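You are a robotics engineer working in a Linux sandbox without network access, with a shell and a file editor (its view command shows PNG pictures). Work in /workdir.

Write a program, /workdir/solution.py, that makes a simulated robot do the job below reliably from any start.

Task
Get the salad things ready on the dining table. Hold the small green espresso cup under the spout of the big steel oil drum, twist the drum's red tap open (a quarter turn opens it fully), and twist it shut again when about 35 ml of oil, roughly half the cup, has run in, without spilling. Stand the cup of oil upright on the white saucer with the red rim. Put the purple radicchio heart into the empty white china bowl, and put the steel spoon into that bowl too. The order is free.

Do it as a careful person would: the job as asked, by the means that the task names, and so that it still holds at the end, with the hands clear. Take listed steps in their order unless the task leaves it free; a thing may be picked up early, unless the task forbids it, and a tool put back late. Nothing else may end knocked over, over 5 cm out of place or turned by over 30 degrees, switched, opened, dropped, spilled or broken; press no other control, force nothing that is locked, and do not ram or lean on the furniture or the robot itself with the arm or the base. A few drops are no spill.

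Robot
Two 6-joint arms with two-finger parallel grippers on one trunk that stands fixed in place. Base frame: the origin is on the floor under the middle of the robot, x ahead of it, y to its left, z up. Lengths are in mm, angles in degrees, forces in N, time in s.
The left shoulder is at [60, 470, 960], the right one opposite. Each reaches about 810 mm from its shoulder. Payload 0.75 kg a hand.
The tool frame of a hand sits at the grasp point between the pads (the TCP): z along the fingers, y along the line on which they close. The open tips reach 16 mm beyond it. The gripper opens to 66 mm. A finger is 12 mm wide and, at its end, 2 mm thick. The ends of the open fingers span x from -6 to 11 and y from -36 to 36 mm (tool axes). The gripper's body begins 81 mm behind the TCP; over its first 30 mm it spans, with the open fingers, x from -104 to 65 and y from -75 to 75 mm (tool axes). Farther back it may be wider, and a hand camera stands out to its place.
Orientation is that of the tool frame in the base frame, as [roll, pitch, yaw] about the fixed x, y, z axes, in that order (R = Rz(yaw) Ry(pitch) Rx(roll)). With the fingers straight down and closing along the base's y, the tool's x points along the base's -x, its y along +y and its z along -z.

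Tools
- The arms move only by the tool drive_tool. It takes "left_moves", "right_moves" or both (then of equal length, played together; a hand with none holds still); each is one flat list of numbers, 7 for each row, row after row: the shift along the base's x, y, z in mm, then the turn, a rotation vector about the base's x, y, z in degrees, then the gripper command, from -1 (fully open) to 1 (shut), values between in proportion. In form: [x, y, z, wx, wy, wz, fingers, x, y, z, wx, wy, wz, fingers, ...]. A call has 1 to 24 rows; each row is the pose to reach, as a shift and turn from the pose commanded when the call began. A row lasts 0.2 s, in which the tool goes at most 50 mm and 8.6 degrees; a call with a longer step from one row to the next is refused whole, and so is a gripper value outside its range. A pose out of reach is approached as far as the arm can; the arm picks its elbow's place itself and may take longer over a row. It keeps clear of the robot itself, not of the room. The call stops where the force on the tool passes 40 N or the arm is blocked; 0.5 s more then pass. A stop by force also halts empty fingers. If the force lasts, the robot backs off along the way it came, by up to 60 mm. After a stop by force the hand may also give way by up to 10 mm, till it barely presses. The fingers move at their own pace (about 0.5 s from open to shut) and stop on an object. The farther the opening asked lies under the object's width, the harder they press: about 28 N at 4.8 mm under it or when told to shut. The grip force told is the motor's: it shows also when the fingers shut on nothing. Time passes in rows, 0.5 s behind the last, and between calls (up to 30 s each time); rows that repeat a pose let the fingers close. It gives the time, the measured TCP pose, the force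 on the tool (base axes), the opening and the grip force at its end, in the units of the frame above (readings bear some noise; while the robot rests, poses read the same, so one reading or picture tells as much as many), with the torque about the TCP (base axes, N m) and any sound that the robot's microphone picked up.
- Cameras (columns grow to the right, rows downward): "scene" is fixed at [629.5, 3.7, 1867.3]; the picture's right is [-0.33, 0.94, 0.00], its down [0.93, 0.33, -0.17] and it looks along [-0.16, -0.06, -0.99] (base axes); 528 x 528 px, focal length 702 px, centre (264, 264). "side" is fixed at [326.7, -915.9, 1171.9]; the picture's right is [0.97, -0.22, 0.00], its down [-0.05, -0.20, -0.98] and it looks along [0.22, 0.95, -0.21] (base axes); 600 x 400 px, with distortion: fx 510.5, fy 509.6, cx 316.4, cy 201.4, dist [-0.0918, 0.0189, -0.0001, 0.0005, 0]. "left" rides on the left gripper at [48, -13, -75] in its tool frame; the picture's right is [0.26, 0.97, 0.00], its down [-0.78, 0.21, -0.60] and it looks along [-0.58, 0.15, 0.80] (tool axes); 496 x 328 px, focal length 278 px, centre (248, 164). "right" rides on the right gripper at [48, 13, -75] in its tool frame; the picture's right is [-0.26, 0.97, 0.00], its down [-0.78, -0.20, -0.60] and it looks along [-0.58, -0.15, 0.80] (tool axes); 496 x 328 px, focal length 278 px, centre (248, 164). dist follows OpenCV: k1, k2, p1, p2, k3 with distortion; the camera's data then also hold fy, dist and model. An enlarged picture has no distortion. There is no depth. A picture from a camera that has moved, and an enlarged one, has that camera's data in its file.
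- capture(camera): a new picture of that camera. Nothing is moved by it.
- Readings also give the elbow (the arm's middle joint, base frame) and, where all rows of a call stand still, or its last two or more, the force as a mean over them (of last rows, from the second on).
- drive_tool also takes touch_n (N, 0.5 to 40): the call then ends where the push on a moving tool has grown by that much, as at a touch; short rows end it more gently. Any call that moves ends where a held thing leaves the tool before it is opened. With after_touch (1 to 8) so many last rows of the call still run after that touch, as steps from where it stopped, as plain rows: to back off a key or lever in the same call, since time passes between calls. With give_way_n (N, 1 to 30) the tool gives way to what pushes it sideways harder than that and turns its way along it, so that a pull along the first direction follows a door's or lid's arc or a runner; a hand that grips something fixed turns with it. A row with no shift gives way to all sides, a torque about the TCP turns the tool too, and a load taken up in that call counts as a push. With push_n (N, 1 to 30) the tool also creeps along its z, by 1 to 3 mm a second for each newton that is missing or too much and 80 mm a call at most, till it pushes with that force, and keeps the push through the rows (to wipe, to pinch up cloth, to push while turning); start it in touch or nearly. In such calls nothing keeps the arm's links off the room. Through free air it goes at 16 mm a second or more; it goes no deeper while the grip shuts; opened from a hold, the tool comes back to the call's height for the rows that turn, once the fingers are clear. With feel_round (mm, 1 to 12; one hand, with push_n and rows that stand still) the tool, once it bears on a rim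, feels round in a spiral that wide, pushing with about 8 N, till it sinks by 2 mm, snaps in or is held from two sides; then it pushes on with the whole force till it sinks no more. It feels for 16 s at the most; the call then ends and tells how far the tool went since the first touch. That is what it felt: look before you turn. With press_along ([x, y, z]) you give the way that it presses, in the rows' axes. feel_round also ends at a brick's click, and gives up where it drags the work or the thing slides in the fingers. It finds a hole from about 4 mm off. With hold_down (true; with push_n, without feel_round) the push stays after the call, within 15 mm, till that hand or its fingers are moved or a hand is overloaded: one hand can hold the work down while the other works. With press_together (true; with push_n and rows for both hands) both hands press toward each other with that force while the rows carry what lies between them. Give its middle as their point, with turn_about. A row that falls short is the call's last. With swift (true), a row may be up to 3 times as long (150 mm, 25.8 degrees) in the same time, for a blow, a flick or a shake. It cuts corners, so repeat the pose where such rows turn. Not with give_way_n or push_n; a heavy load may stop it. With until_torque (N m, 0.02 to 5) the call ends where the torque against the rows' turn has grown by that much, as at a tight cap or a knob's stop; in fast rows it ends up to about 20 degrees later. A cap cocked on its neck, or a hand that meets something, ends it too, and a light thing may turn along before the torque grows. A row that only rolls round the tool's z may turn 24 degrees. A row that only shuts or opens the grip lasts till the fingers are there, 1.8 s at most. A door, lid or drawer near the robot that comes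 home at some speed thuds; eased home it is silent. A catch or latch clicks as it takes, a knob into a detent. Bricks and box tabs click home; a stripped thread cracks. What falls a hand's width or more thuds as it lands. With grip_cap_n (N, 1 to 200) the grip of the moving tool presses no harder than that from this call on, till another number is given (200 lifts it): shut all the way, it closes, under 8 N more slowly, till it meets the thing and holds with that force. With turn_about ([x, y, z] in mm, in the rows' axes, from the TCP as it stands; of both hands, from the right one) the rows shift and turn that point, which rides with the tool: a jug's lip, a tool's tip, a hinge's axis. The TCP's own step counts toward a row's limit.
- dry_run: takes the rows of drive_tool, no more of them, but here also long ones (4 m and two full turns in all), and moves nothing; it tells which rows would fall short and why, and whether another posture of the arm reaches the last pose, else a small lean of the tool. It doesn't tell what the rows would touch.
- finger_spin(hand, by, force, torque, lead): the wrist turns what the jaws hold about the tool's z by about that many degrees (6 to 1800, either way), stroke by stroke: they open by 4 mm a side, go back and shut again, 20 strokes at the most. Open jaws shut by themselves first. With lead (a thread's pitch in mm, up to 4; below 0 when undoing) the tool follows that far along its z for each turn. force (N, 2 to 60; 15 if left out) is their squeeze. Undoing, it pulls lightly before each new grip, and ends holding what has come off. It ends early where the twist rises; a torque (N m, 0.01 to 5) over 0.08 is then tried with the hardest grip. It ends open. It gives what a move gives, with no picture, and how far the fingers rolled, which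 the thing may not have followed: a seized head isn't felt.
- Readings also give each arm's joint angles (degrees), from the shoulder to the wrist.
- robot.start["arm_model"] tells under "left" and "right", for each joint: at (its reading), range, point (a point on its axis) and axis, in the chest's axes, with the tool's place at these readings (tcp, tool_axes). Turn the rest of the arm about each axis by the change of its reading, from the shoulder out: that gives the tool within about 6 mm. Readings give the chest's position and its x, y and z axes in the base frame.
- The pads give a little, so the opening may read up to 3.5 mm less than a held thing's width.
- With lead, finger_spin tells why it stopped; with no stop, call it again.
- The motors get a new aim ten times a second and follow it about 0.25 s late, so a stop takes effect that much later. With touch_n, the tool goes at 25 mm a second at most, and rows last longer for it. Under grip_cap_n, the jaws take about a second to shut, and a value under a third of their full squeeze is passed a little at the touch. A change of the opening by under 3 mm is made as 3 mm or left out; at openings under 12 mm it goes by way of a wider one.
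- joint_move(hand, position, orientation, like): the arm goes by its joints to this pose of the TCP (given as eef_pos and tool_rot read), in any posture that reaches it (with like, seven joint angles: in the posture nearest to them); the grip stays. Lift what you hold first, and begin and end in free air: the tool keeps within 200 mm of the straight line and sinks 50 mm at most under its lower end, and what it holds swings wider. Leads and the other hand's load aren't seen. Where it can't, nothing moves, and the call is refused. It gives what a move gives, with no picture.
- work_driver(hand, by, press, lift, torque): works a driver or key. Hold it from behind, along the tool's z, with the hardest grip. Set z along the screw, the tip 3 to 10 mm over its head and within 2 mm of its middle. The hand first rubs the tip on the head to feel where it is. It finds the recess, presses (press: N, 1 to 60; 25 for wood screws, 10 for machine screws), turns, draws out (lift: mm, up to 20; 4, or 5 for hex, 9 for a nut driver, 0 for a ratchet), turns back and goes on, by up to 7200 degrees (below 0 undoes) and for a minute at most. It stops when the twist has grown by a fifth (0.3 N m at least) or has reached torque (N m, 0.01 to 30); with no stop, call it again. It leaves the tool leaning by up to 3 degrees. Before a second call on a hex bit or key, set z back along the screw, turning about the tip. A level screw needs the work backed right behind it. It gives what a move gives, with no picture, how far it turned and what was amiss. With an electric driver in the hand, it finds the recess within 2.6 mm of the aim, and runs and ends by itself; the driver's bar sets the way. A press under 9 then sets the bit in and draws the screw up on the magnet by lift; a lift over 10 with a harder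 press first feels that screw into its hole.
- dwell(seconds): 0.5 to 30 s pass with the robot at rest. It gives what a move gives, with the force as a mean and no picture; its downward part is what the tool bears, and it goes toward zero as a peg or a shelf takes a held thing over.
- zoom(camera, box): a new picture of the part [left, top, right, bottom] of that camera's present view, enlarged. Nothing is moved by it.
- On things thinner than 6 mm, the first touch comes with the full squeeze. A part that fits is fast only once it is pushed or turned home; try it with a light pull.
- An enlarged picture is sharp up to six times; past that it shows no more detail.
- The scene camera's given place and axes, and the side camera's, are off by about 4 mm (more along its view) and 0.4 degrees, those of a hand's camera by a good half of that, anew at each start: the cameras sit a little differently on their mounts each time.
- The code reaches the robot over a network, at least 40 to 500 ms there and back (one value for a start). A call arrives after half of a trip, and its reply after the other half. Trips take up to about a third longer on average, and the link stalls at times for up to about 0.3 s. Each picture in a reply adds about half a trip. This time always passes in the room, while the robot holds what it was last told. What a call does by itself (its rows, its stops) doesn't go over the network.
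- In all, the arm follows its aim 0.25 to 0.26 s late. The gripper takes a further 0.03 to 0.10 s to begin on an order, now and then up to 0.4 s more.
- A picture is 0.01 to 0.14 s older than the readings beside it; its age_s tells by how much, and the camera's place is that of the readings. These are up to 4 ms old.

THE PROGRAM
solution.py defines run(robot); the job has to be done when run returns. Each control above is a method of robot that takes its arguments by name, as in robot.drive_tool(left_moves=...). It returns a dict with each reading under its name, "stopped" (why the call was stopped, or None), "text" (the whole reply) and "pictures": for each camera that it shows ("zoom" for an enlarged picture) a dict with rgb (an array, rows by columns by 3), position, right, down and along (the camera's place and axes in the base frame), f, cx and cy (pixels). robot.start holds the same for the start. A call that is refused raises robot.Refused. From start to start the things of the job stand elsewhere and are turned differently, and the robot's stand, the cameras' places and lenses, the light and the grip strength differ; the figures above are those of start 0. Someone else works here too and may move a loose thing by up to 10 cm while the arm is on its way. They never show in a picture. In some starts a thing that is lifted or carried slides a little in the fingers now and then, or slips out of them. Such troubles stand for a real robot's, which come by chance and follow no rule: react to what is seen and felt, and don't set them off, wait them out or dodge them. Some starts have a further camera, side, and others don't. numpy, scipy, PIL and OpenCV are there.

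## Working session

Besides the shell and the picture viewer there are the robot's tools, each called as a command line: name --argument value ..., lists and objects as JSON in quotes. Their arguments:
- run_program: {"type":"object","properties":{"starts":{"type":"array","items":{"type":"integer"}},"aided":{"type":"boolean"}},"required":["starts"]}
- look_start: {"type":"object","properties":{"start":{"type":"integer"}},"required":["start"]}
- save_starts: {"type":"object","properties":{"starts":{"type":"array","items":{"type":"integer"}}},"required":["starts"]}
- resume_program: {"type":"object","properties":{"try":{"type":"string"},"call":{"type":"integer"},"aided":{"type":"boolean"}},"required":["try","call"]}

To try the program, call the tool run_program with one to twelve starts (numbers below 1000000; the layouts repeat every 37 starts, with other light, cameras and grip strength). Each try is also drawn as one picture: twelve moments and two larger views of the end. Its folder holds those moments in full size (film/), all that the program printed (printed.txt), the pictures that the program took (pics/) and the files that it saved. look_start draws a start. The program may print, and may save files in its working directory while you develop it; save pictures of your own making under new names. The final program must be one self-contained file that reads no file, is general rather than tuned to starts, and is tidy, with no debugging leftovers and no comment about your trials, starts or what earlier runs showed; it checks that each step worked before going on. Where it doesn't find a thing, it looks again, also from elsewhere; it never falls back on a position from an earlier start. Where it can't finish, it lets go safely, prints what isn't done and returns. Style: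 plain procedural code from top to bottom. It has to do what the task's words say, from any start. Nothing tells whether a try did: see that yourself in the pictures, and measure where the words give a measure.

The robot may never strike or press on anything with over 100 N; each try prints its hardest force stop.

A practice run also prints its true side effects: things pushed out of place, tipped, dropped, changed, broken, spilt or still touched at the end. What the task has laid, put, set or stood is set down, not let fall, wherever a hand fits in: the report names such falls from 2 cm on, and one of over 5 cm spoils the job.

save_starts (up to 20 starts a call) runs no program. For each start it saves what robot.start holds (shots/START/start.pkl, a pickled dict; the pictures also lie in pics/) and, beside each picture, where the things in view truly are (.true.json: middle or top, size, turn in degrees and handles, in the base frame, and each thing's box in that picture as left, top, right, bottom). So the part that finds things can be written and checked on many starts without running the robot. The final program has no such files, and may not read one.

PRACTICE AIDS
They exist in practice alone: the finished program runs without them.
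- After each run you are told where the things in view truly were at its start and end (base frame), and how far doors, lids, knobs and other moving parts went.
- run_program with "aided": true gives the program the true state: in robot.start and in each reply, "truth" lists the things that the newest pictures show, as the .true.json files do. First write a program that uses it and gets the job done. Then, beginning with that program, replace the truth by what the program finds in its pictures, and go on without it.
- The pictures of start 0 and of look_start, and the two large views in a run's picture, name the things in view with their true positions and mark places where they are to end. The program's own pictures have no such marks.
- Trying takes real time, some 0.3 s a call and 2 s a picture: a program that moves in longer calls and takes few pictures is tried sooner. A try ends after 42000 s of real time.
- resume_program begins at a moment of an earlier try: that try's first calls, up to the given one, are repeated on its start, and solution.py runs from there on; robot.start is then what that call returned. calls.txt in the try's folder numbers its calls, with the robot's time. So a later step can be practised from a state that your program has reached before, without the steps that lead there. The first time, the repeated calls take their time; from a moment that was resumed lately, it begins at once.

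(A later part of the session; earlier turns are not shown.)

View /workdir/pics/m0.png

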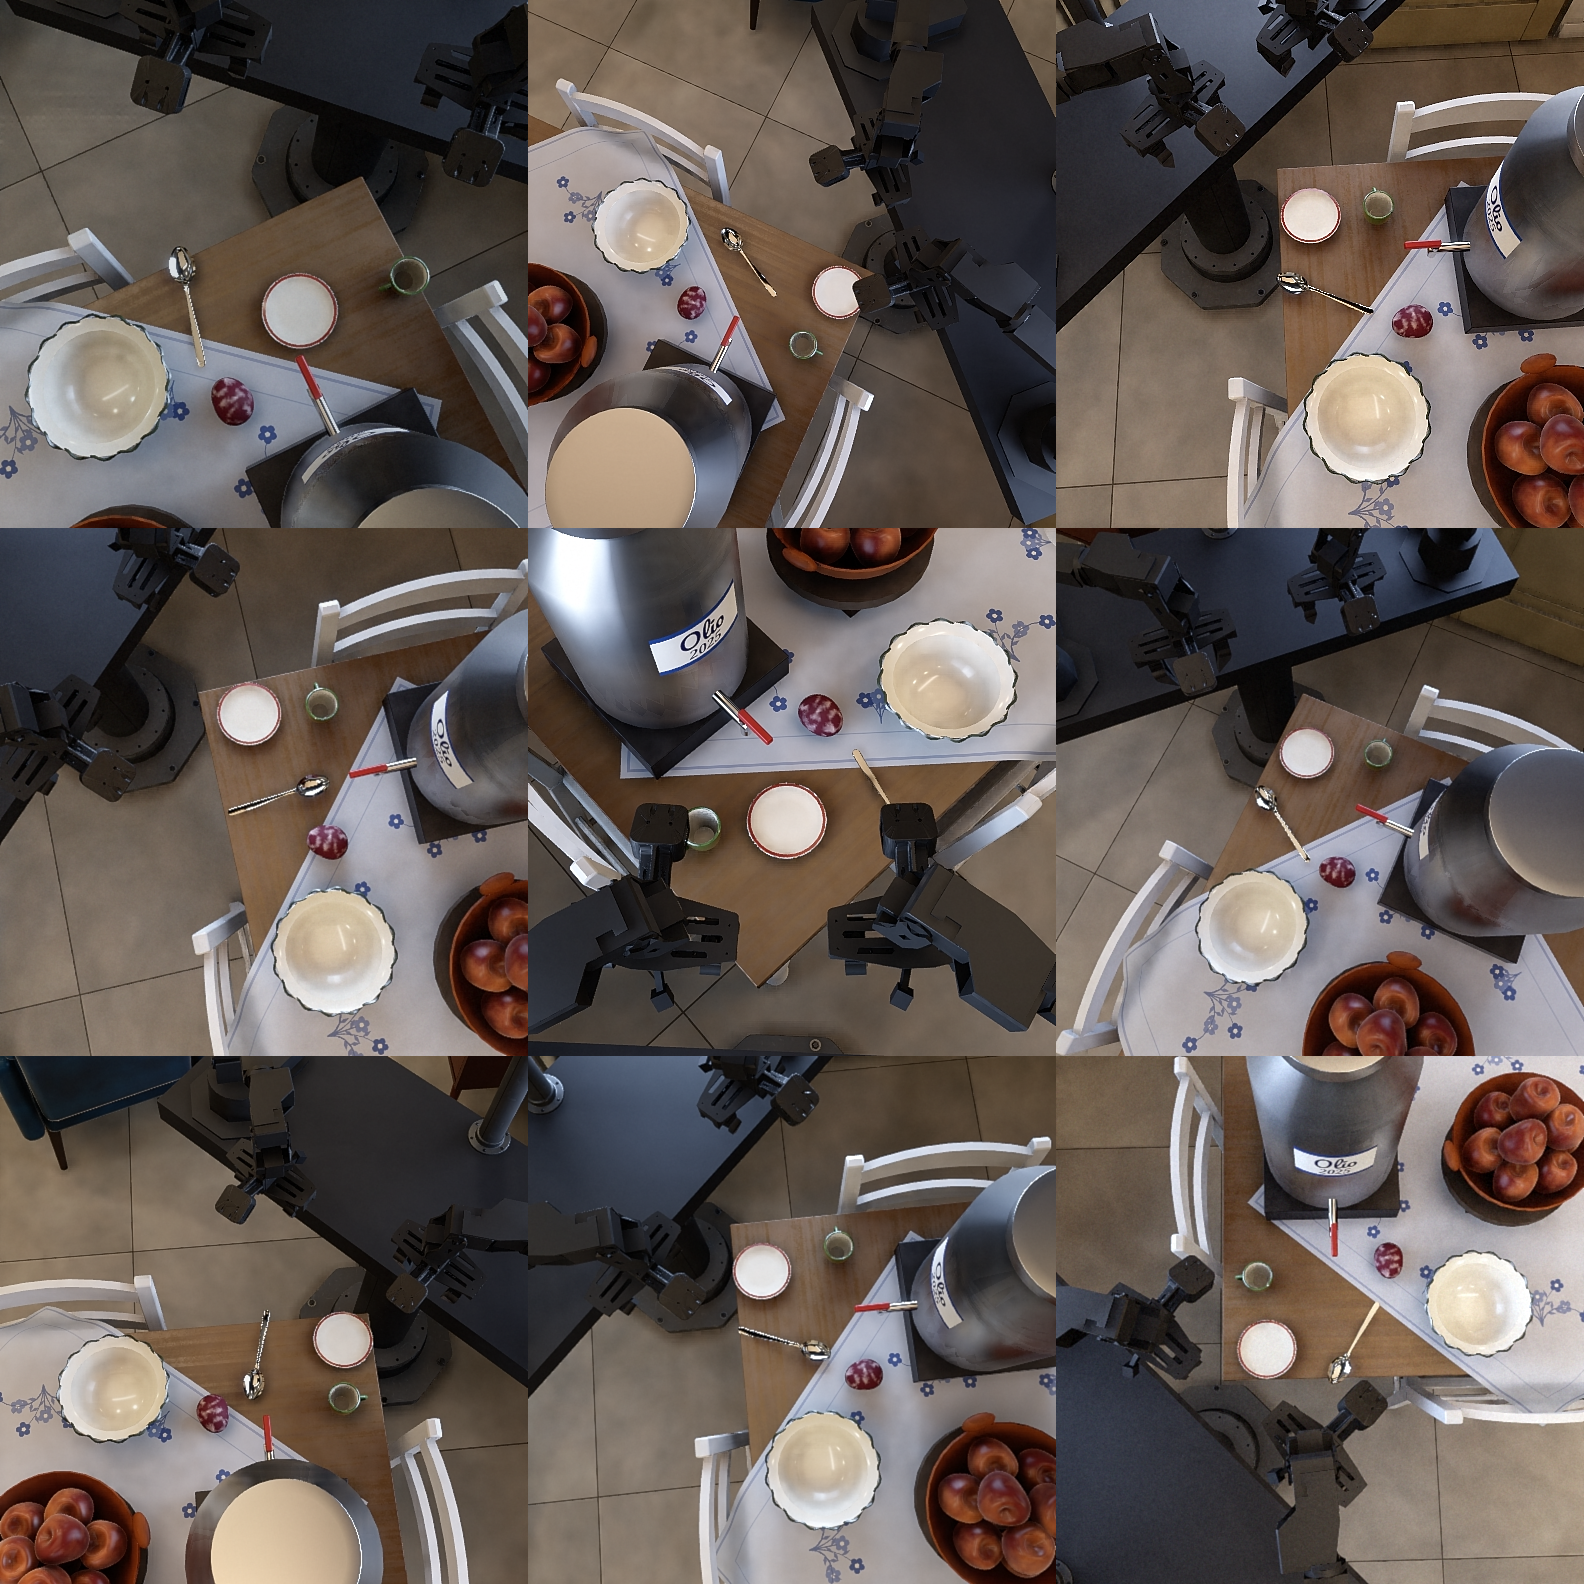

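View /workdir/pics/m1.png

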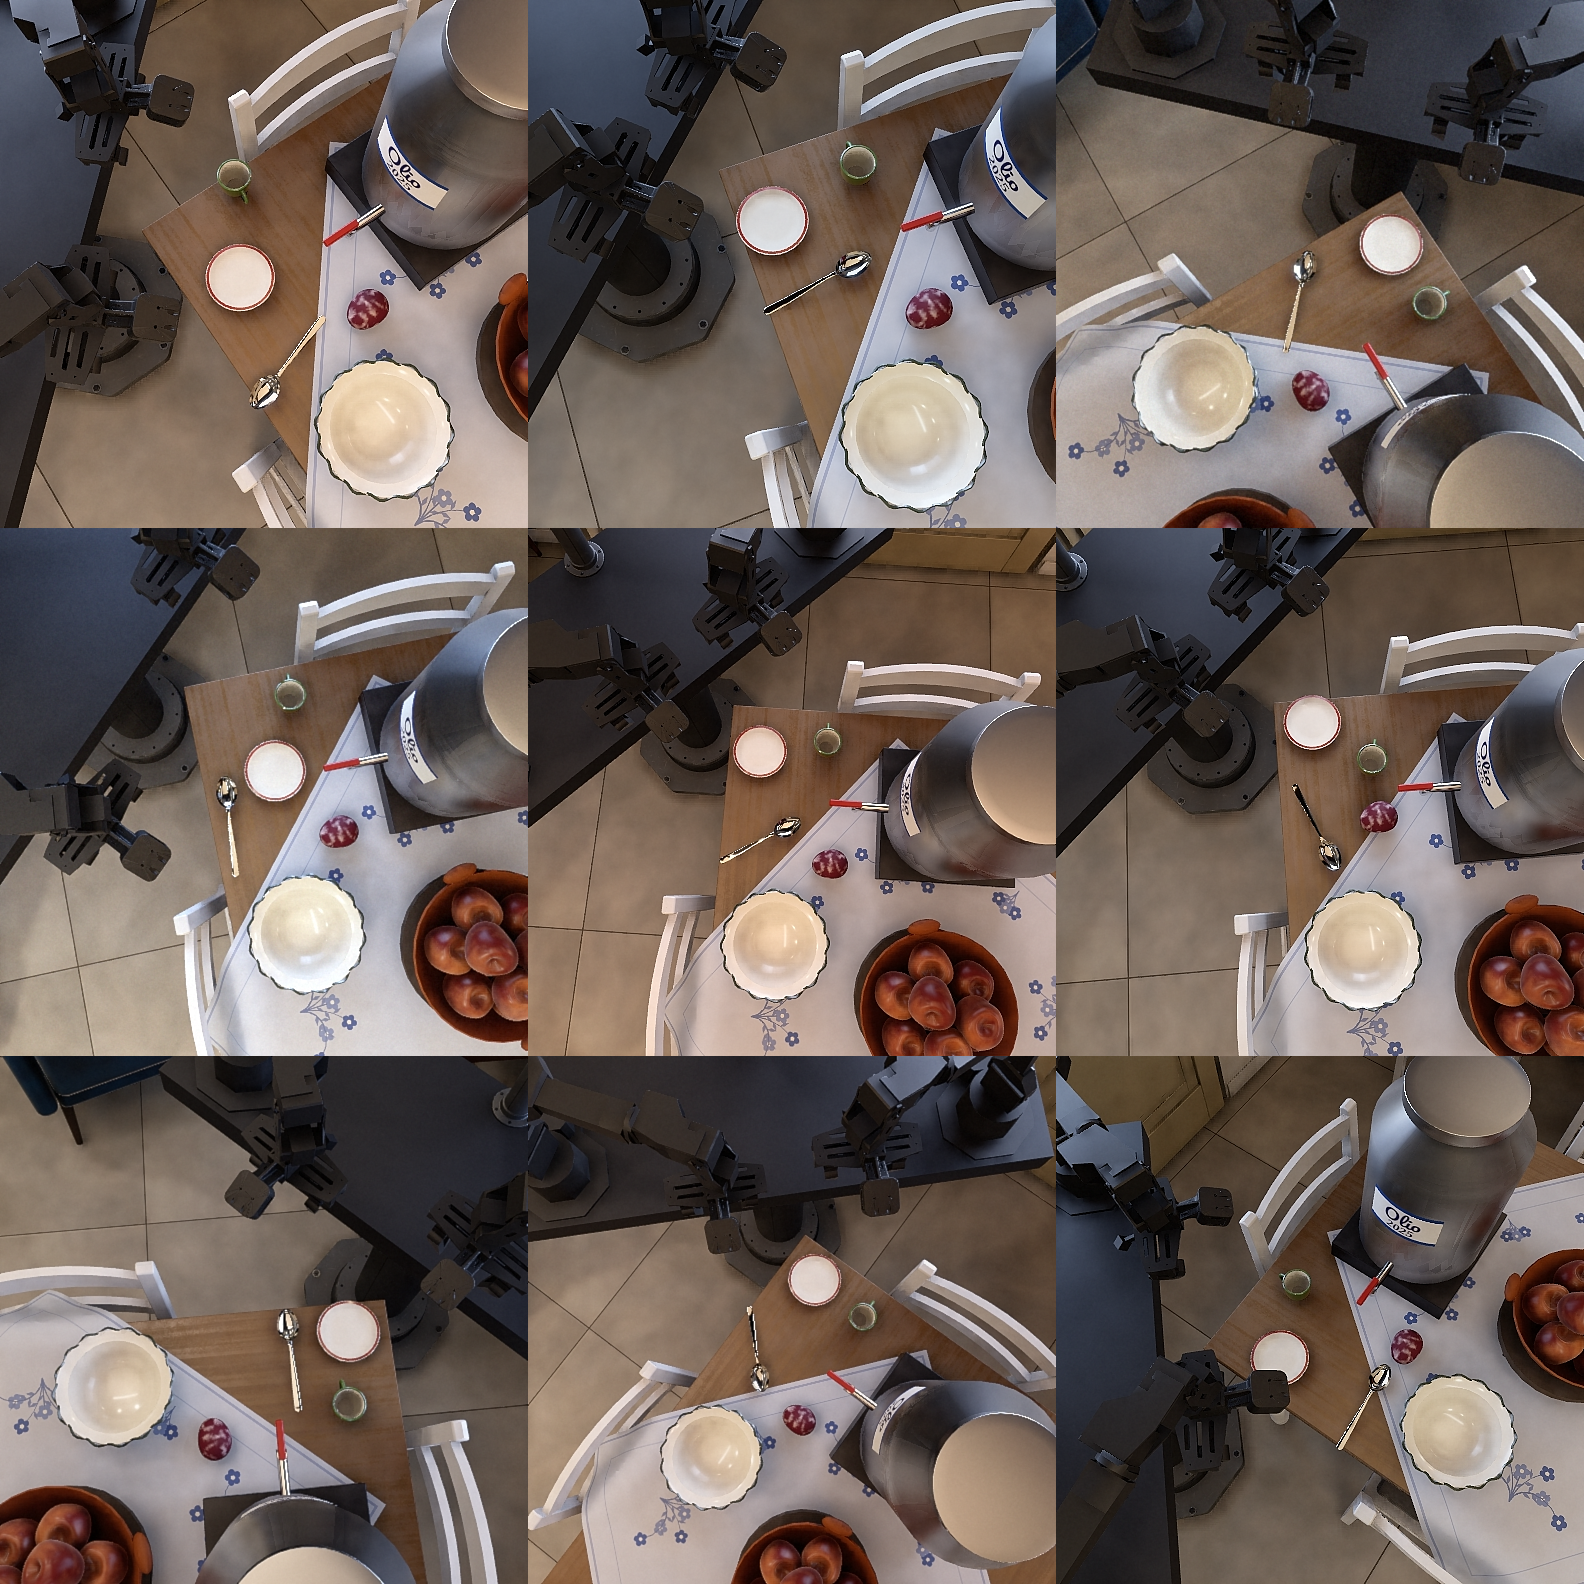

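View /workdir/pics/m2.png

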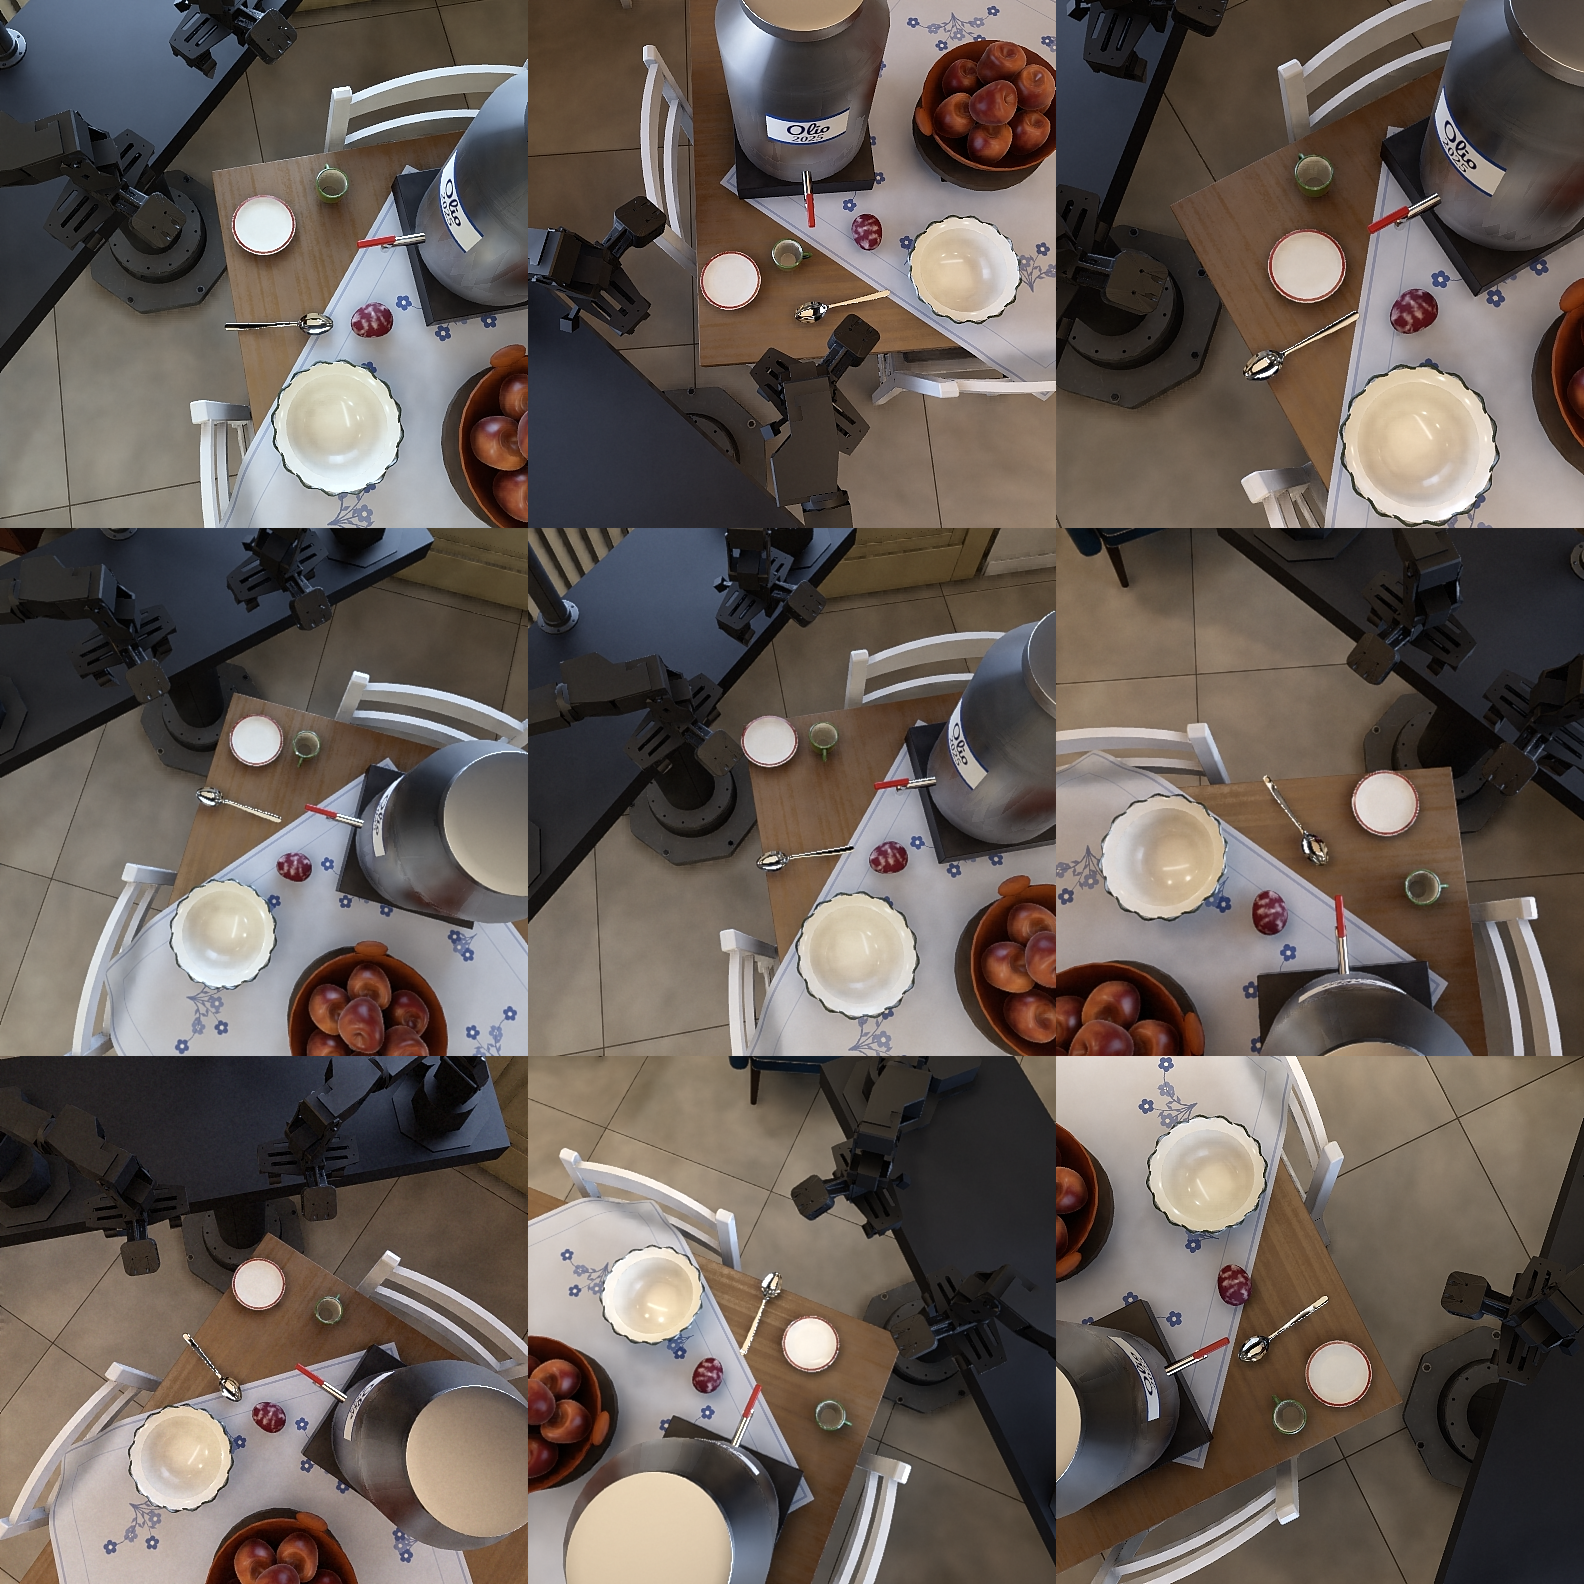

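```bash
cd /workdir; cat > solution.py <<'E'
import numpy as np
def run(robot):
    print(robot.start.get('truth'))
    r=robot.zoom(camera='side',box=[290,200,390,300]); print(r['text']); print({k:(v if k!='rgb' else v.shape) for k,v in r['pictures']['zoom'].items()})
    r=robot.zoom(camera='side',box=[205,225,285,295])
    r=robot.zoom(camera='side',box=[290,270,400,350])
    r=robot.zoom(camera='side',box=[100,0,300,150])
    r=robot.zoom(camera='scene',box=[270,340,370,440]); print({k:(v if k!='rgb' else v.shape) for k,v in r['pictures']['zoom'].items()})
    r=robot.zoom(camera='scene',box=[360,230,450,320])
    r=robot.zoom(camera='scene',box=[130,240,270,430])
    r=robot.zoom(camera='left',box=[120,200,220,290]); print({k:(v if k!='rgb' else v.shape) for k,v in r['pictures']['zoom'].items()})
    r=robot.capture(camera='left'); print(r.keys()); print(r['text'])
    r=robot.drive_tool(left_moves=[0,0,0,0,0,0,1]*3); print(r.keys()); print(r['text']); print(r['pictures'].keys())
    r=robot.dry_run(left_moves=[200,0,-200,0,0,0,1]); print(r)
    print([m for m in dir(robot)])
E
```

```text
(no output)
```

run_program --starts '[0]' --aided true

```text
start 0: the program ran to its end; ended at 4 s after 11 calls; force stops 0; side effects: none; picture: runs/003_start0/film.png
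truly, at the start (base frame, mm): espresso cup middle [405.0, 144.0, 816.0], turned -47.0 degrees; saucer middle [497.0, 15.0, 797.0], turned -154.0 degrees; radicchio heart middle [658.0, -35.0, 816.0], turned 135.0 degrees; china bowl middle [700.0, -219.0, 829.0], turned 135.0 degrees; spoon middle [546.0, -146.0, 799.0], turned -149.0 degrees; oil tap middle [592.0, 55.0, 904.0], turned to 0.0 degrees (shut 0.0, open 90.0)
truly, at the end (base frame, mm): espresso cup middle [405.0, 144.0, 816.0], turned -47.0 degrees; saucer middle [497.0, 15.0, 797.0], turned -154.0 degrees; radicchio heart middle [658.0, -35.0, 816.0], turned 135.0 degrees; china bowl middle [700.0, -219.0, 829.0], turned 135.0 degrees; spoon middle [546.0, -146.0, 799.0], turned -149.0 degrees; oil tap middle [592.0, 55.0, 904.0], turned to 0.0 degrees (shut 0.0, open 90.0)
truly, parts that move: oil tap turns from 0 (shut) to 90 (open) degrees: 0 at the start, 0 to 0 on the way, 0 at the end
nt angles', 'right_elbow', "left joints allow a turn about the tool's z of", 'chest position', 'chest axes', 'truth', 'pictures'])
clock: 3.6
left_eef_pos: [265.3, 118.6, 1113.4]
left_tool_rot: [179.4, -0.3, 180.0]
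left_force: [-2.3, 3.9, -3.4]
left_mean force: [-1.99, 3.23, -2.62]
left_ft_torque: [-0.11, -0.15, 0.02]
left_finger_gap: 0.0
left_grip_force: 22.5
left_joint angles: [59.7, 11.4, 0.0, 64.9, 0.0, 104.4, 59.7]
left_elbow: [119.0, 367.9, 1242.1]
right_eef_pos: [304.6, -181.9, 1128.0]
right_tool_rot: [-179.7, -0.3, -180.0]
right_force: [-1.6, -1.4, -0.8]
right_mean force: [-0.8, -0.93, -1.2]
right_ft_torque: [0.06, 0.01, -0.02]
right_finger_gap: 66.0
right_grip_force: 0.1
right_joint angles: [49.7, 5.7, 0.0, 69.8, 0.0, 105.0, 49.6]
right_elbow: [118.0, -402.2, 1252.9]
left joints allow a turn about the tool's z of: [230.0, -110.0]
chest position: [-0.0, -0.1, 960.0]
chest axes: [[1.0, 0.0, 0.0], [0.0, 1.0, 0.0], [0.0, 0.0, 1.0]]
dict_keys([])
{'stopped': None, 'text': 'every row is in reach', 'every row is in reach': '', 'truth': [{'name': 'espresso cup', 'centre': [405.0, 144.0, 816.0], 'size': [77.0, 55.0, 52.0], 'yaw': -47.0, 'tilt': 0, 'foot_top_z': [790.0, 842.0]}, {'name': 'saucer', 'centre': [497.0, 15.0, 797.0], 'size': [116.0, 116.0, 15.0], 'yaw': -154.0, 'tilt': 0, 'foot_top_z': [790.0, 805.0]}, {'name': 'radicchio heart', 'centre': [658.0, -35.0, 816.0], 'size': [60.0, 75.0, 52.0], 'yaw': 135.0, 'tilt': 0, 'foot_top_z': [790.0, 842.0]}, {'name': 'china bowl', 'centre': [700.0, -219.0, 829.0], 'size': [196.0, 196.0, 77.0], 'yaw': 135.0, 'tilt': 0, 'foot_top_z': [790.0, 868.0]}, {'name': 'spoon', 'centre': [546.0, -146.0, 799.0], 'size': [189.0, 39.0, 18.0], 'yaw': -149.0, 'tilt': 0, 'foot_top_z': [790.0, 808.0], 'handles': [[568.0, -132.0, 798.0]]}, {'name': 'oil tap', 'centre': [592.0, 55.0, 904.0], 'handles': [[584.0, 46.0, 904.0]], 'moves': 'turns', 'axis': [0.0, 0.0, 1.0], 'pivot': [609.0, 71.0, 902.0], 'now': 0.0, 'shut_open': [0.0, 90.0]}], 'pictures': {}}
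['Refused', '__class__', '__copy__', '__deepcopy__', '__delattr__', '__dict__', '__dir__', '__doc__', '__eq__', '__firstlineno__', '__format__', '__ge__', '__getattr__', '__getattribute__', '__getstate__', '__gt__', '__hash__', '__init__', '__init_subclass__', '__le__', '__lt__', '__module__', '__ne__', '__new__', '__reduce__', '__reduce_ex__', '__repr__', '__setattr__', '__sizeof__', '__static_attributes__', '__str__', '__subclasshook__', '__weakref__', '_answer', '_n', 'start']
```

```bash
cd /workdir; R=runs/003_start0; ls $R $R/pics $R/film; head -c 3500 $R/printed.txt; cat $R/calls.txt
cat > mont.py <<'E'
import sys
from PIL import Image, ImageDraw
def mont(files,out,cols=3,size=520):
    ims=[Image.open(f).convert('RGB') for f in files]
    ims=[i.resize((size,int(i.height*size/i.width)),Image.LANCZOS) for i in ims]
    rows=[ims[i:i+cols] for i in range(0,len(ims),cols)]
    H=sum(max(i.height for i in r) for r in rows)
    W=Image.new('RGB',(size*min(cols,len(ims)),H)); y=0;k=0
    d=ImageDraw.Draw(W)
    for r in rows:
        for j,i in enumerate(r):
            W.paste(i,(j*size,y)); d.text((j*size+3,y+3),'/'.join(files[k].split('/')[-3:]).replace('/pics',''),fill=(255,255,0)); k+=1
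        y+=max(i.height for i in r)
    W.save(out)
if __name__=='__main__':
    mont(sys.argv[4:],sys.argv[1],int(sys.argv[2]),int(sys.argv[3]))
E
python3 mont.py pics/a.png 3 520 $R/pics/*zoom*.png
```

```text
runs/003_start0:
calls.txt
film
film.png
pics
printed.txt
solution.py

runs/003_start0/film:
00_0s.png
01_0s.png
02_0s.png
03_0s.png
04_0s.png
05_0s.png
06_4s.png
07_4s.png
08_4s.png
09_4s.png
10_4s.png
11_4s.png

runs/003_start0/pics:
000_left.json
000_left.png
000_right.json
000_right.png
000_scene.json
000_scene.png
000_side.json
000_side.png
001_zoom.json
001_zoom.png
002_zoom.json
002_zoom.png
003_zoom.json
003_zoom.png
004_zoom.json
004_zoom.png
005_zoom.json
005_zoom.png
006_zoom.json
006_zoom.png
007_zoom.json
007_zoom.png
008_zoom.json
008_zoom.png
009_left.json
009_left.png
[{'name': 'espresso cup', 'centre': [405.0, 144.0, 816.0], 'size': [77.0, 55.0, 52.0], 'yaw': -47.0, 'tilt': 0, 'foot_top_z': [790.0, 842.0]}, {'name': 'saucer', 'centre': [497.0, 15.0, 797.0], 'size': [116.0, 116.0, 15.0], 'yaw': -154.0, 'tilt': 0, 'foot_top_z': [790.0, 805.0]}, {'name': 'radicchio heart', 'centre': [658.0, -35.0, 816.0], 'size': [60.0, 75.0, 52.0], 'yaw': 135.0, 'tilt': 0, 'foot_top_z': [790.0, 842.0]}, {'name': 'china bowl', 'centre': [700.0, -219.0, 829.0], 'size': [196.0, 196.0, 77.0], 'yaw': 135.0, 'tilt': 0, 'foot_top_z': [790.0, 868.0]}, {'name': 'spoon', 'centre': [546.0, -146.0, 799.0], 'size': [189.0, 39.0, 18.0], 'yaw': -149.0, 'tilt': 0, 'foot_top_z': [790.0, 808.0], 'handles': [[568.0, -132.0, 798.0]]}, {'name': 'oil tap', 'centre': [592.0, 55.0, 904.0], 'handles': [[584.0, 46.0, 904.0]], 'moves': 'turns', 'axis': [0.0, 0.0, 1.0], 'pivot': [609.0, 71.0, 902.0], 'now': 0.0, 'shut_open': [0.0, 90.0]}]
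3.93 times; it has an f, cx and cy of its own
{'position': array([ 326.7, -915.9, 1171.9]), 'right': array([ 0.9746, -0.2241,  0.    ]), 'down': array([-0.0463, -0.2016, -0.9784]), 'along': array([ 0.2192,  0.9535, -0.2068]), 'f': 2005.3, 'cx': 206.5, 'cy': 5.5, 'age_s': 0.091, 'rgb': (396, 600, 3)}
{'position': array([ 629.5,    3.7, 1867.3]), 'right': array([-0.3319,  0.9433,  0.    ]), 'down': array([ 0.9297,  0.3271, -0.1691]), 'along': array([-0.1595, -0.0561, -0.9856]), 'f': 3706.2, 'cx': -31.7, 'cy': -401.3, 'age_s': 0.091, 'rgb': (528, 528, 3)}
{'position': array([ 218.2,  105.4, 1188.1]), 'right': array([-0.2547,  0.967 ,  0.012 ]), 'down': array([0.7804, 0.1982, 0.5929]), 'along': array([ 0.5709,  0.1604, -0.8051]), 'f': 1012.0, 'cx': 532.3, 'cy': -131.2, 'age_s': 0.08, 'rgb': (328, 496, 3)}
dict_keys(['stopped', 'text', 'taken', 'truth', 'pictures'])
taken
dict_keys(['stopped', 'text', 'clock', 'left_eef_pos', 'left_tool_rot', 'left_force', 'left_mean force', 'left_ft_torque', 'left_finger_gap', 'left_grip_force', 'left_joint angles', 'left_elbow', 'right_eef_pos', 'right_tool_rot', 'right_force', 'right_mean force', 'right_ft_torque', 'right_finger_gap', 'right_grip_force', 'right_joint angles', 'right_elbow', "left joints allow a turn about the tool's z of", 'chest position', 'chest axes', 'truth', 'pictures'])
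clock: 3.6
left_eef_pos: [265.3, 118.6, 1113.4]
left_tool_rot: [179.4, -0.3, 180.0]
left_force: [-2.3, 3.9, -3.4]
left_mean force: [-1.99, 3.23, -2.62]
left_ft_torque: [-0.11, -0.15, 0.02]
left_finger_gap: 0.0
left_grip_force: 22.5
left_joint angles: [59.7, 11.4, 0.0, 64.9, 0.0, 104.4, 59.7]
left_elbow: [119.0, 367.9, 1242.1]
right_eef_pos: [304.6, -181.9, 1128.0]
right_tool_rot: [-179.7, -0.3, -180.0]
right_force: [-1.6, -1.4, -0.8]
right_mean force: [-0.8, -0.93, -1.2]
right_ft_torque: [0.06, 0.01, -0.02]
right_finger_gap: 66.0
right_grip_force: 0.1
right_joint angles: [49.7, 5.7, 0.0, 69.8, 0.0, 105.0, 49.6]
right_elbow: [118.0, -402.2, 1252.9]
left joints allow a turn about the tool's z of: [230.0, -110.0]
chest position: [-0.0, -0.1, 960.0]
chest axes: [[1.0, 0.0, 0.0], [0.0, 1.0, 0.0], [0.0, 0.0, 1.0]]
dict_keys([])
{'stopped': None, 'text': 'every row is in reach', 'every row is in reach': '', 'truth': [{'name': 'espresso cup', 'centre': [405.0, 144.0, 816.0], 'size': [77.0, 55.0, 52.0], 'yaw': -47.0, 'tilt': 0, 'foot_top_z': [790.0, 842.0]}, {'name': 'saucer', 'centre': [497.0, 15.0, 797.0], 'size': [116.0, 116.0, 15.0], 'yaw': -154.0, 'tilt': 0, 'foot_top_z': [790.0, 805.0]}, {'name1 0.1 s zoom
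2 0.3 s zoom
3 0.6 s zoom
4 0.8 s zoom
5 1.0 s zoom
6 1.2 s zoom
7 1.4 s zoom
8 1.7 s zoom
9 1.9 s capture
10 3.6 s drive_tool
11 3.8 s dry_run
```

View /workdir/pics/a.png

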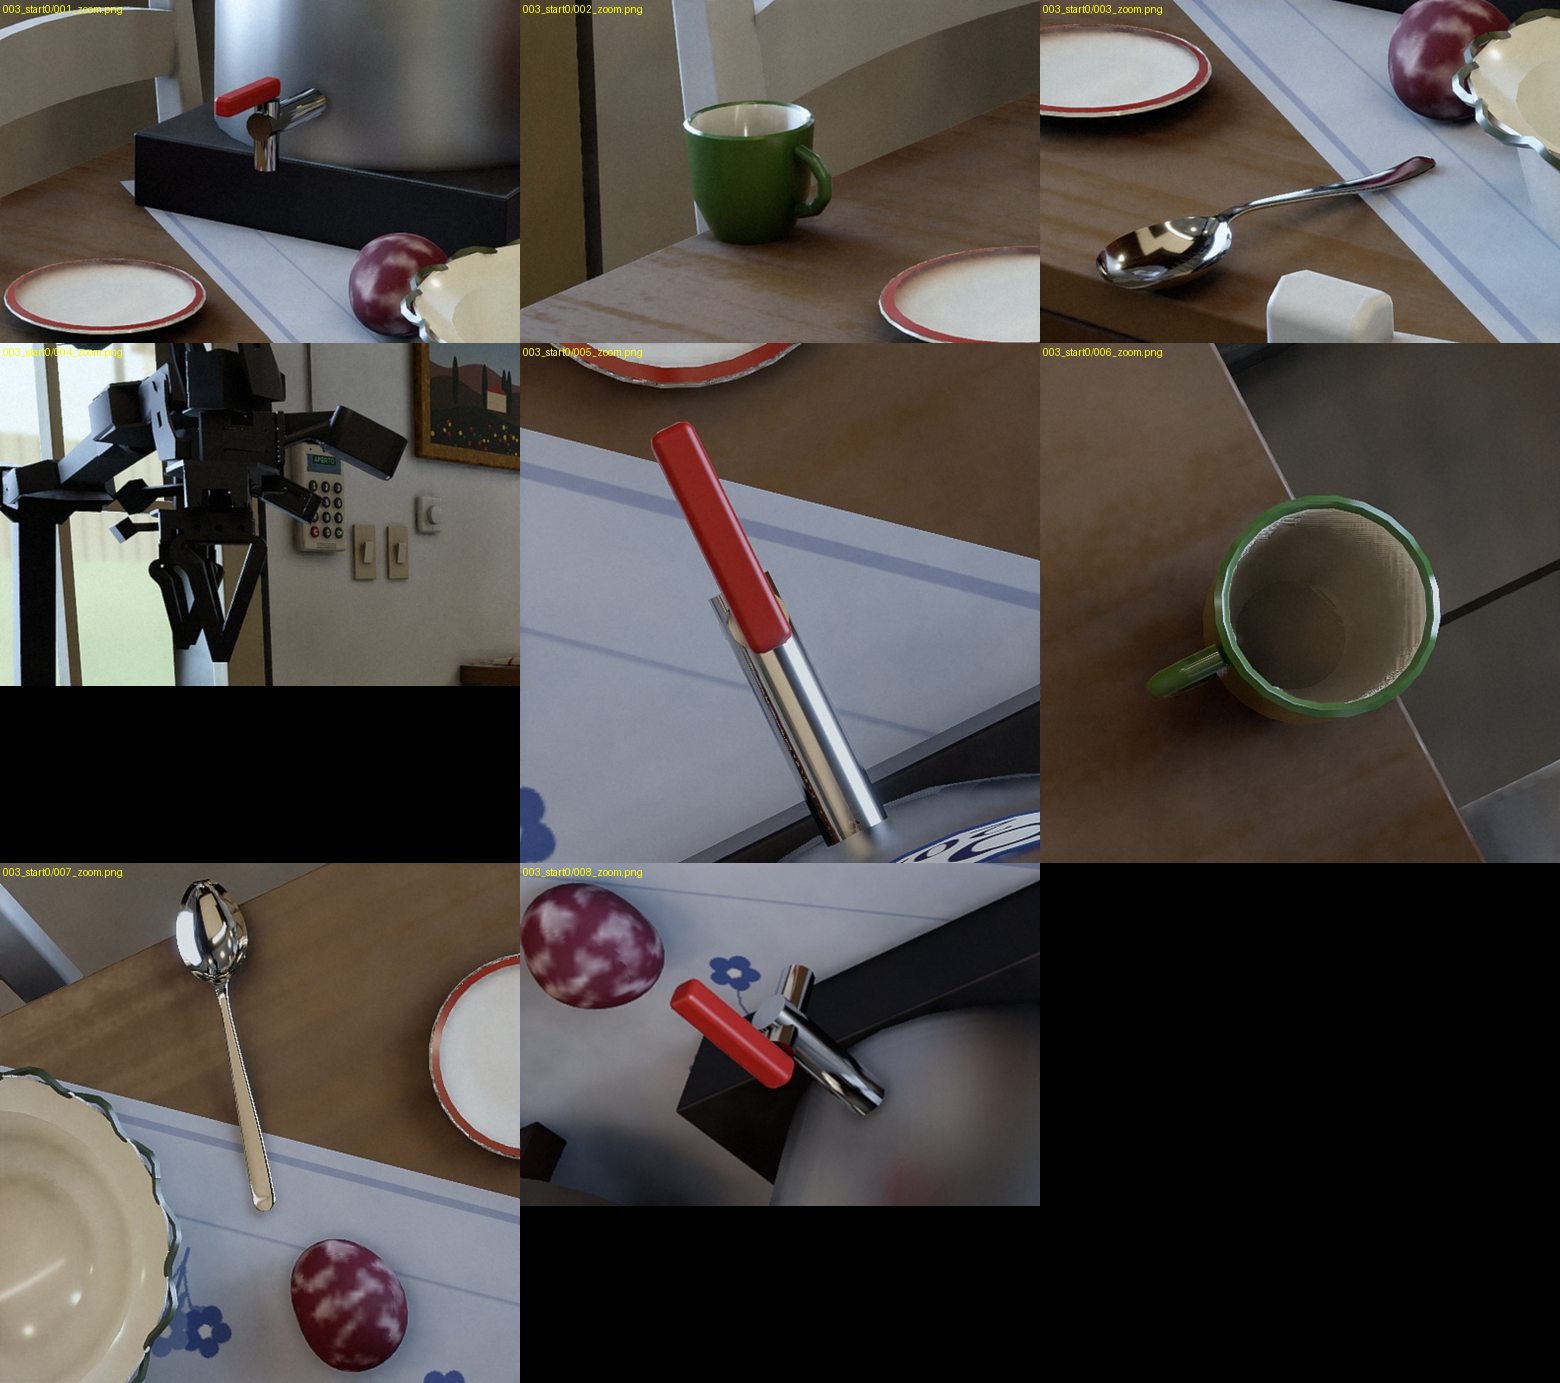

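```bash
cd /workdir; cat > dev.py <<'E'
import json,pickle,numpy as np,cv2
from PIL import Image
def load(s):
    st=pickle.load(open(f'shots/{s}/start.pkl','rb'))
    T={}
    for c in st['pictures']:
        T[c]={t['name']:t for t in json.load(open(f'shots/{s}/pics/000_{c}.true.json'))['things']}
    return st,T
def loadpic(path):
    p=json.load(open(path.replace('.png','.json')))
    for k in ('position','right','down','along'): p[k]=np.array(p[k],float)
    p['rgb']=np.array(Image.open(path).convert('RGB'))
    return p
def proj(p,P):
    d=np.asarray(P,float)-p['position']
    x=d@p['right']/(d@p['along']); y=d@p['down']/(d@p['along'])
    if 'dist' in p:
        k=p['dist']; r2=x*x+y*y; s=1+k[0]*r2+k[1]*r2*r2
        return np.stack([p['cx']+p['f']*x*s,p['cy']+p['fy']*y*s],-1)
    return np.stack([p['cx']+p['f']*x,p['cy']+p['f']*y],-1)
def ray(p,uv):
    uv=np.asarray(uv,float)
    x=(uv[...,0]-p['cx'])/p['f']; y=(uv[...,1]-p['cy'])/p.get('fy',p['f'])
    if 'dist' in p:
        k=p['dist']; x0,y0=x,y
        for _ in range(8):
            r2=x*x+y*y; s=1+k[0]*r2+k[1]*r2*r2; x,y=x0/s,y0/s
    return x[...,None]*p['right']+y[...,None]*p['down']+p['along']
def onz(p,uv,z):
    r=ray(p,uv); return p['position']+r*((z-p['position'][2])/r[...,2])[...,None]
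def ortho(p,z,x0,x1,y0,y1,s=1.0):
    X,Y=np.meshgrid(np.arange(x1,x0,-1/s),np.arange(y1,y0,-1/s),indexing='ij')
    uv=proj(p,np.stack([X,Y,np.full_like(X,z)],-1)).astype(np.float32)
    return cv2.remap(p['rgb'],uv[...,0]-.5,uv[...,1]-.5,cv2.INTER_CUBIC)
E
python3 - <<'E'
from dev import *
np.set_printoptions(precision=1,suppress=True,linewidth=200)
for s in range(27):
    st,T=load(s)
    out=f'{s:2d} '
    for c in ['scene','left','right']:
        p=st['pictures'][c]
        for n,z in [('saucer',803),('radicchio heart',816)]:
            t=T[c].get(n)
            if not t: out+=' '*16; continue
            b=t['box']; uv=[(b[0]+b[2])/2,(b[1]+b[3])/2]
            e=onz(p,uv,z)[:2]-t['centre'][:2]
            out+=f'{c[0]}{n[0]} {e[0]:5.1f} {e[1]:5.1f}  '
    print(out, st['pictures']['left']['f'], st['pictures']['left']['rgb'].shape, st['pictures']['scene']['rgb'].shape, 'dist' in st['pictures']['scene'], 'dist' in st['pictures']['left'], st['pictures']['side']['position'])
E
```

```text
 0 ss  10.5   3.8  sr  10.2   3.2  ls  11.2  11.2  lr  20.6  10.1  rs -60.2   5.4  rr -10.8 -10.5   277.7 (328, 496, 3) (528, 528, 3) False False [ 326.7 -915.9 1171.9]
 1 ss  17.3   6.0  sr  12.0   4.2  ls -14.8  -5.8  lr -18.0   4.7  rs -14.2 -14.8  rr -14.6  -5.0   277.7 (328, 496, 3) (528, 528, 3) False False [ 806.5 -835.1 1205.2]
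 2 ss   4.5  -0.3  sr   3.3   0.5  ls  10.1  -9.1  lr  35.4 -23.6  rs -13.7  11.3  rr -15.4  -0.5   277.7 (328, 496, 3) (528, 528, 3) False False [1249.  -263.3 1333.9]
 3 ss  -0.8   3.7  sr  -0.4   2.0  ls  -8.7  -8.9  lr  -1.2  -8.5  rs -12.2   9.4  rr  20.3  12.4   277.7 (328, 496, 3) (528, 528, 3) False False [ 881.5 -821.8 1350.5]
 4 ss   1.4  -1.2  sr   2.5  -1.4  ls -17.0  20.4  lr -21.3  12.5  rs  22.5 -17.9  rr  39.2 -16.1   277.7 (328, 496, 3) (528, 528, 3) False False [1013.4 -720.8 1206.4]
 5 ss  -3.4  -7.3  sr  -2.6  -7.9  ls  13.3   5.2  lr  39.2  -9.4  rs -13.4  -7.6  rr -44.1 -22.1   277.7 (328, 496, 3) (528, 528, 3) False False [ 810.3 -809.8 1288.5]
 6 ss   4.6  -2.9  sr   4.5  -3.3  ls   6.3   9.3  lr  10.7  26.7  rs  40.6  -4.8  rr  18.2 -12.1   277.7 (328, 496, 3) (528, 528, 3) False False [ 999.4 -690.3 1321.2]
 7 ss   0.4  -3.3  sr  -1.2  -4.1  ls  -8.6 -17.8  lr   4.9 -17.0  rs  10.1   4.4  rr  -4.1 -14.4   277.7 (328, 496, 3) (528, 528, 3) False False [1156.2 -560.4 1216.7]
 8 ss  -4.4   5.4  sr  -5.1   5.0  ls  -8.6   8.0  lr -18.2   2.8  rs  12.8 -16.3  rr -16.0 -18.0   277.7 (328, 496, 3) (528, 528, 3) False False [ 442.6 -918.7 1180. ]
 9 ss   4.2   0.9  sr   5.3   0.1  ls -38.3 -12.3  lr -63.2   0.7  rs   6.5 -23.0  rr  10.3 -36.6   277.7 (328, 496, 3) (528, 528, 3) False False [ 925.6 -737.  1321. ]
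10 ss   8.0   1.8  sr   8.2   1.1  ls -18.3  -9.0  lr -29.3  -8.3  rs -11.3 -18.1  rr  -1.3 -27.2   277.7 (328, 496, 3) (528, 528, 3) False False [ 988.9 -647.2 1282. ]
11 ss   0.4   2.8  sr   1.1   0.3  ls  -8.2   0.3  lr -14.1  -4.3  rs   2.8  -2.0  rr  58.2 -17.6   277.7 (328, 496, 3) (528, 528, 3) False False [1057.9 -669.8 1233.6]Traceback (most recent call last):
  File "<stdin>", line 11, in <module>
KeyError: 'box'
```

```bash
cd /workdir; cat > g1.py <<'E'
from dev import *
from scipy.optimize import least_squares
from scipy.spatial.transform import Rotation as Ro
def corrected(s,c='scene'):
    st,T=load(s); p=dict(st['pictures'][c])
    P=[];U=[]
    for n,z in [('saucer',803),('radicchio heart',816),('oil tap',904),('china bowl',865)]:
        t=T[c].get(n)
        if t and 'box' in t and not(c=='side' and n=='china bowl'):
            b=t['box'];
            if min(b[:2])<=1 or b[2]>=p['rgb'].shape[1]-1 or b[3]>=p['rgb'].shape[0]-1: continue
            P.append(t['centre'][:2]+[z if c=='scene' else t['centre'][2]]);U.append([(b[0]+b[2])/2,(b[1]+b[3])/2])
    def mk(x):
        q=dict(p);R=Ro.from_rotvec(np.radians(x[:3])).as_matrix()
        for k in('right','down','along'): q[k]=R@p[k]
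        q['position']=p['position']+x[3:];return q
    r=least_squares(lambda x:np.r_[(proj(mk(x),np.array(P))-U).ravel()/.7,x[:3]/.3,x[3:]/4],np.zeros(6),loss='soft_l1')
    return mk(r.x)
if __name__=='__main__':
    ims=[]
    for s in (13,4,17,22):
        o=ortho(corrected(s),790,100,1000,-450,450,0.85)
        for k in range(100,1001,100):
            y=int((1000-k)*.85); cv2.line(o,(0,y),(765,y),(0,255,255),1); cv2.putText(o,str(k),(2,y-2),0,.4,(255,255,0))
        for k in range(-400,401,100):
            x=int((450-k)*.85); cv2.line(o,(x,0),(x,765),(0,255,255),1); cv2.putText(o,str(k),(x+2,12),0,.4,(255,255,0))
        ims.append(o)
    Image.fromarray(np.vstack([np.hstack(ims[:2]),np.hstack(ims[2:])])).save('pics/a.png')
E
python3 g1.py; python3 mont.py pics/b.png 2 760 shots/{1,2,8,11}/pics/000_side.png
```

```text
(no output)
```

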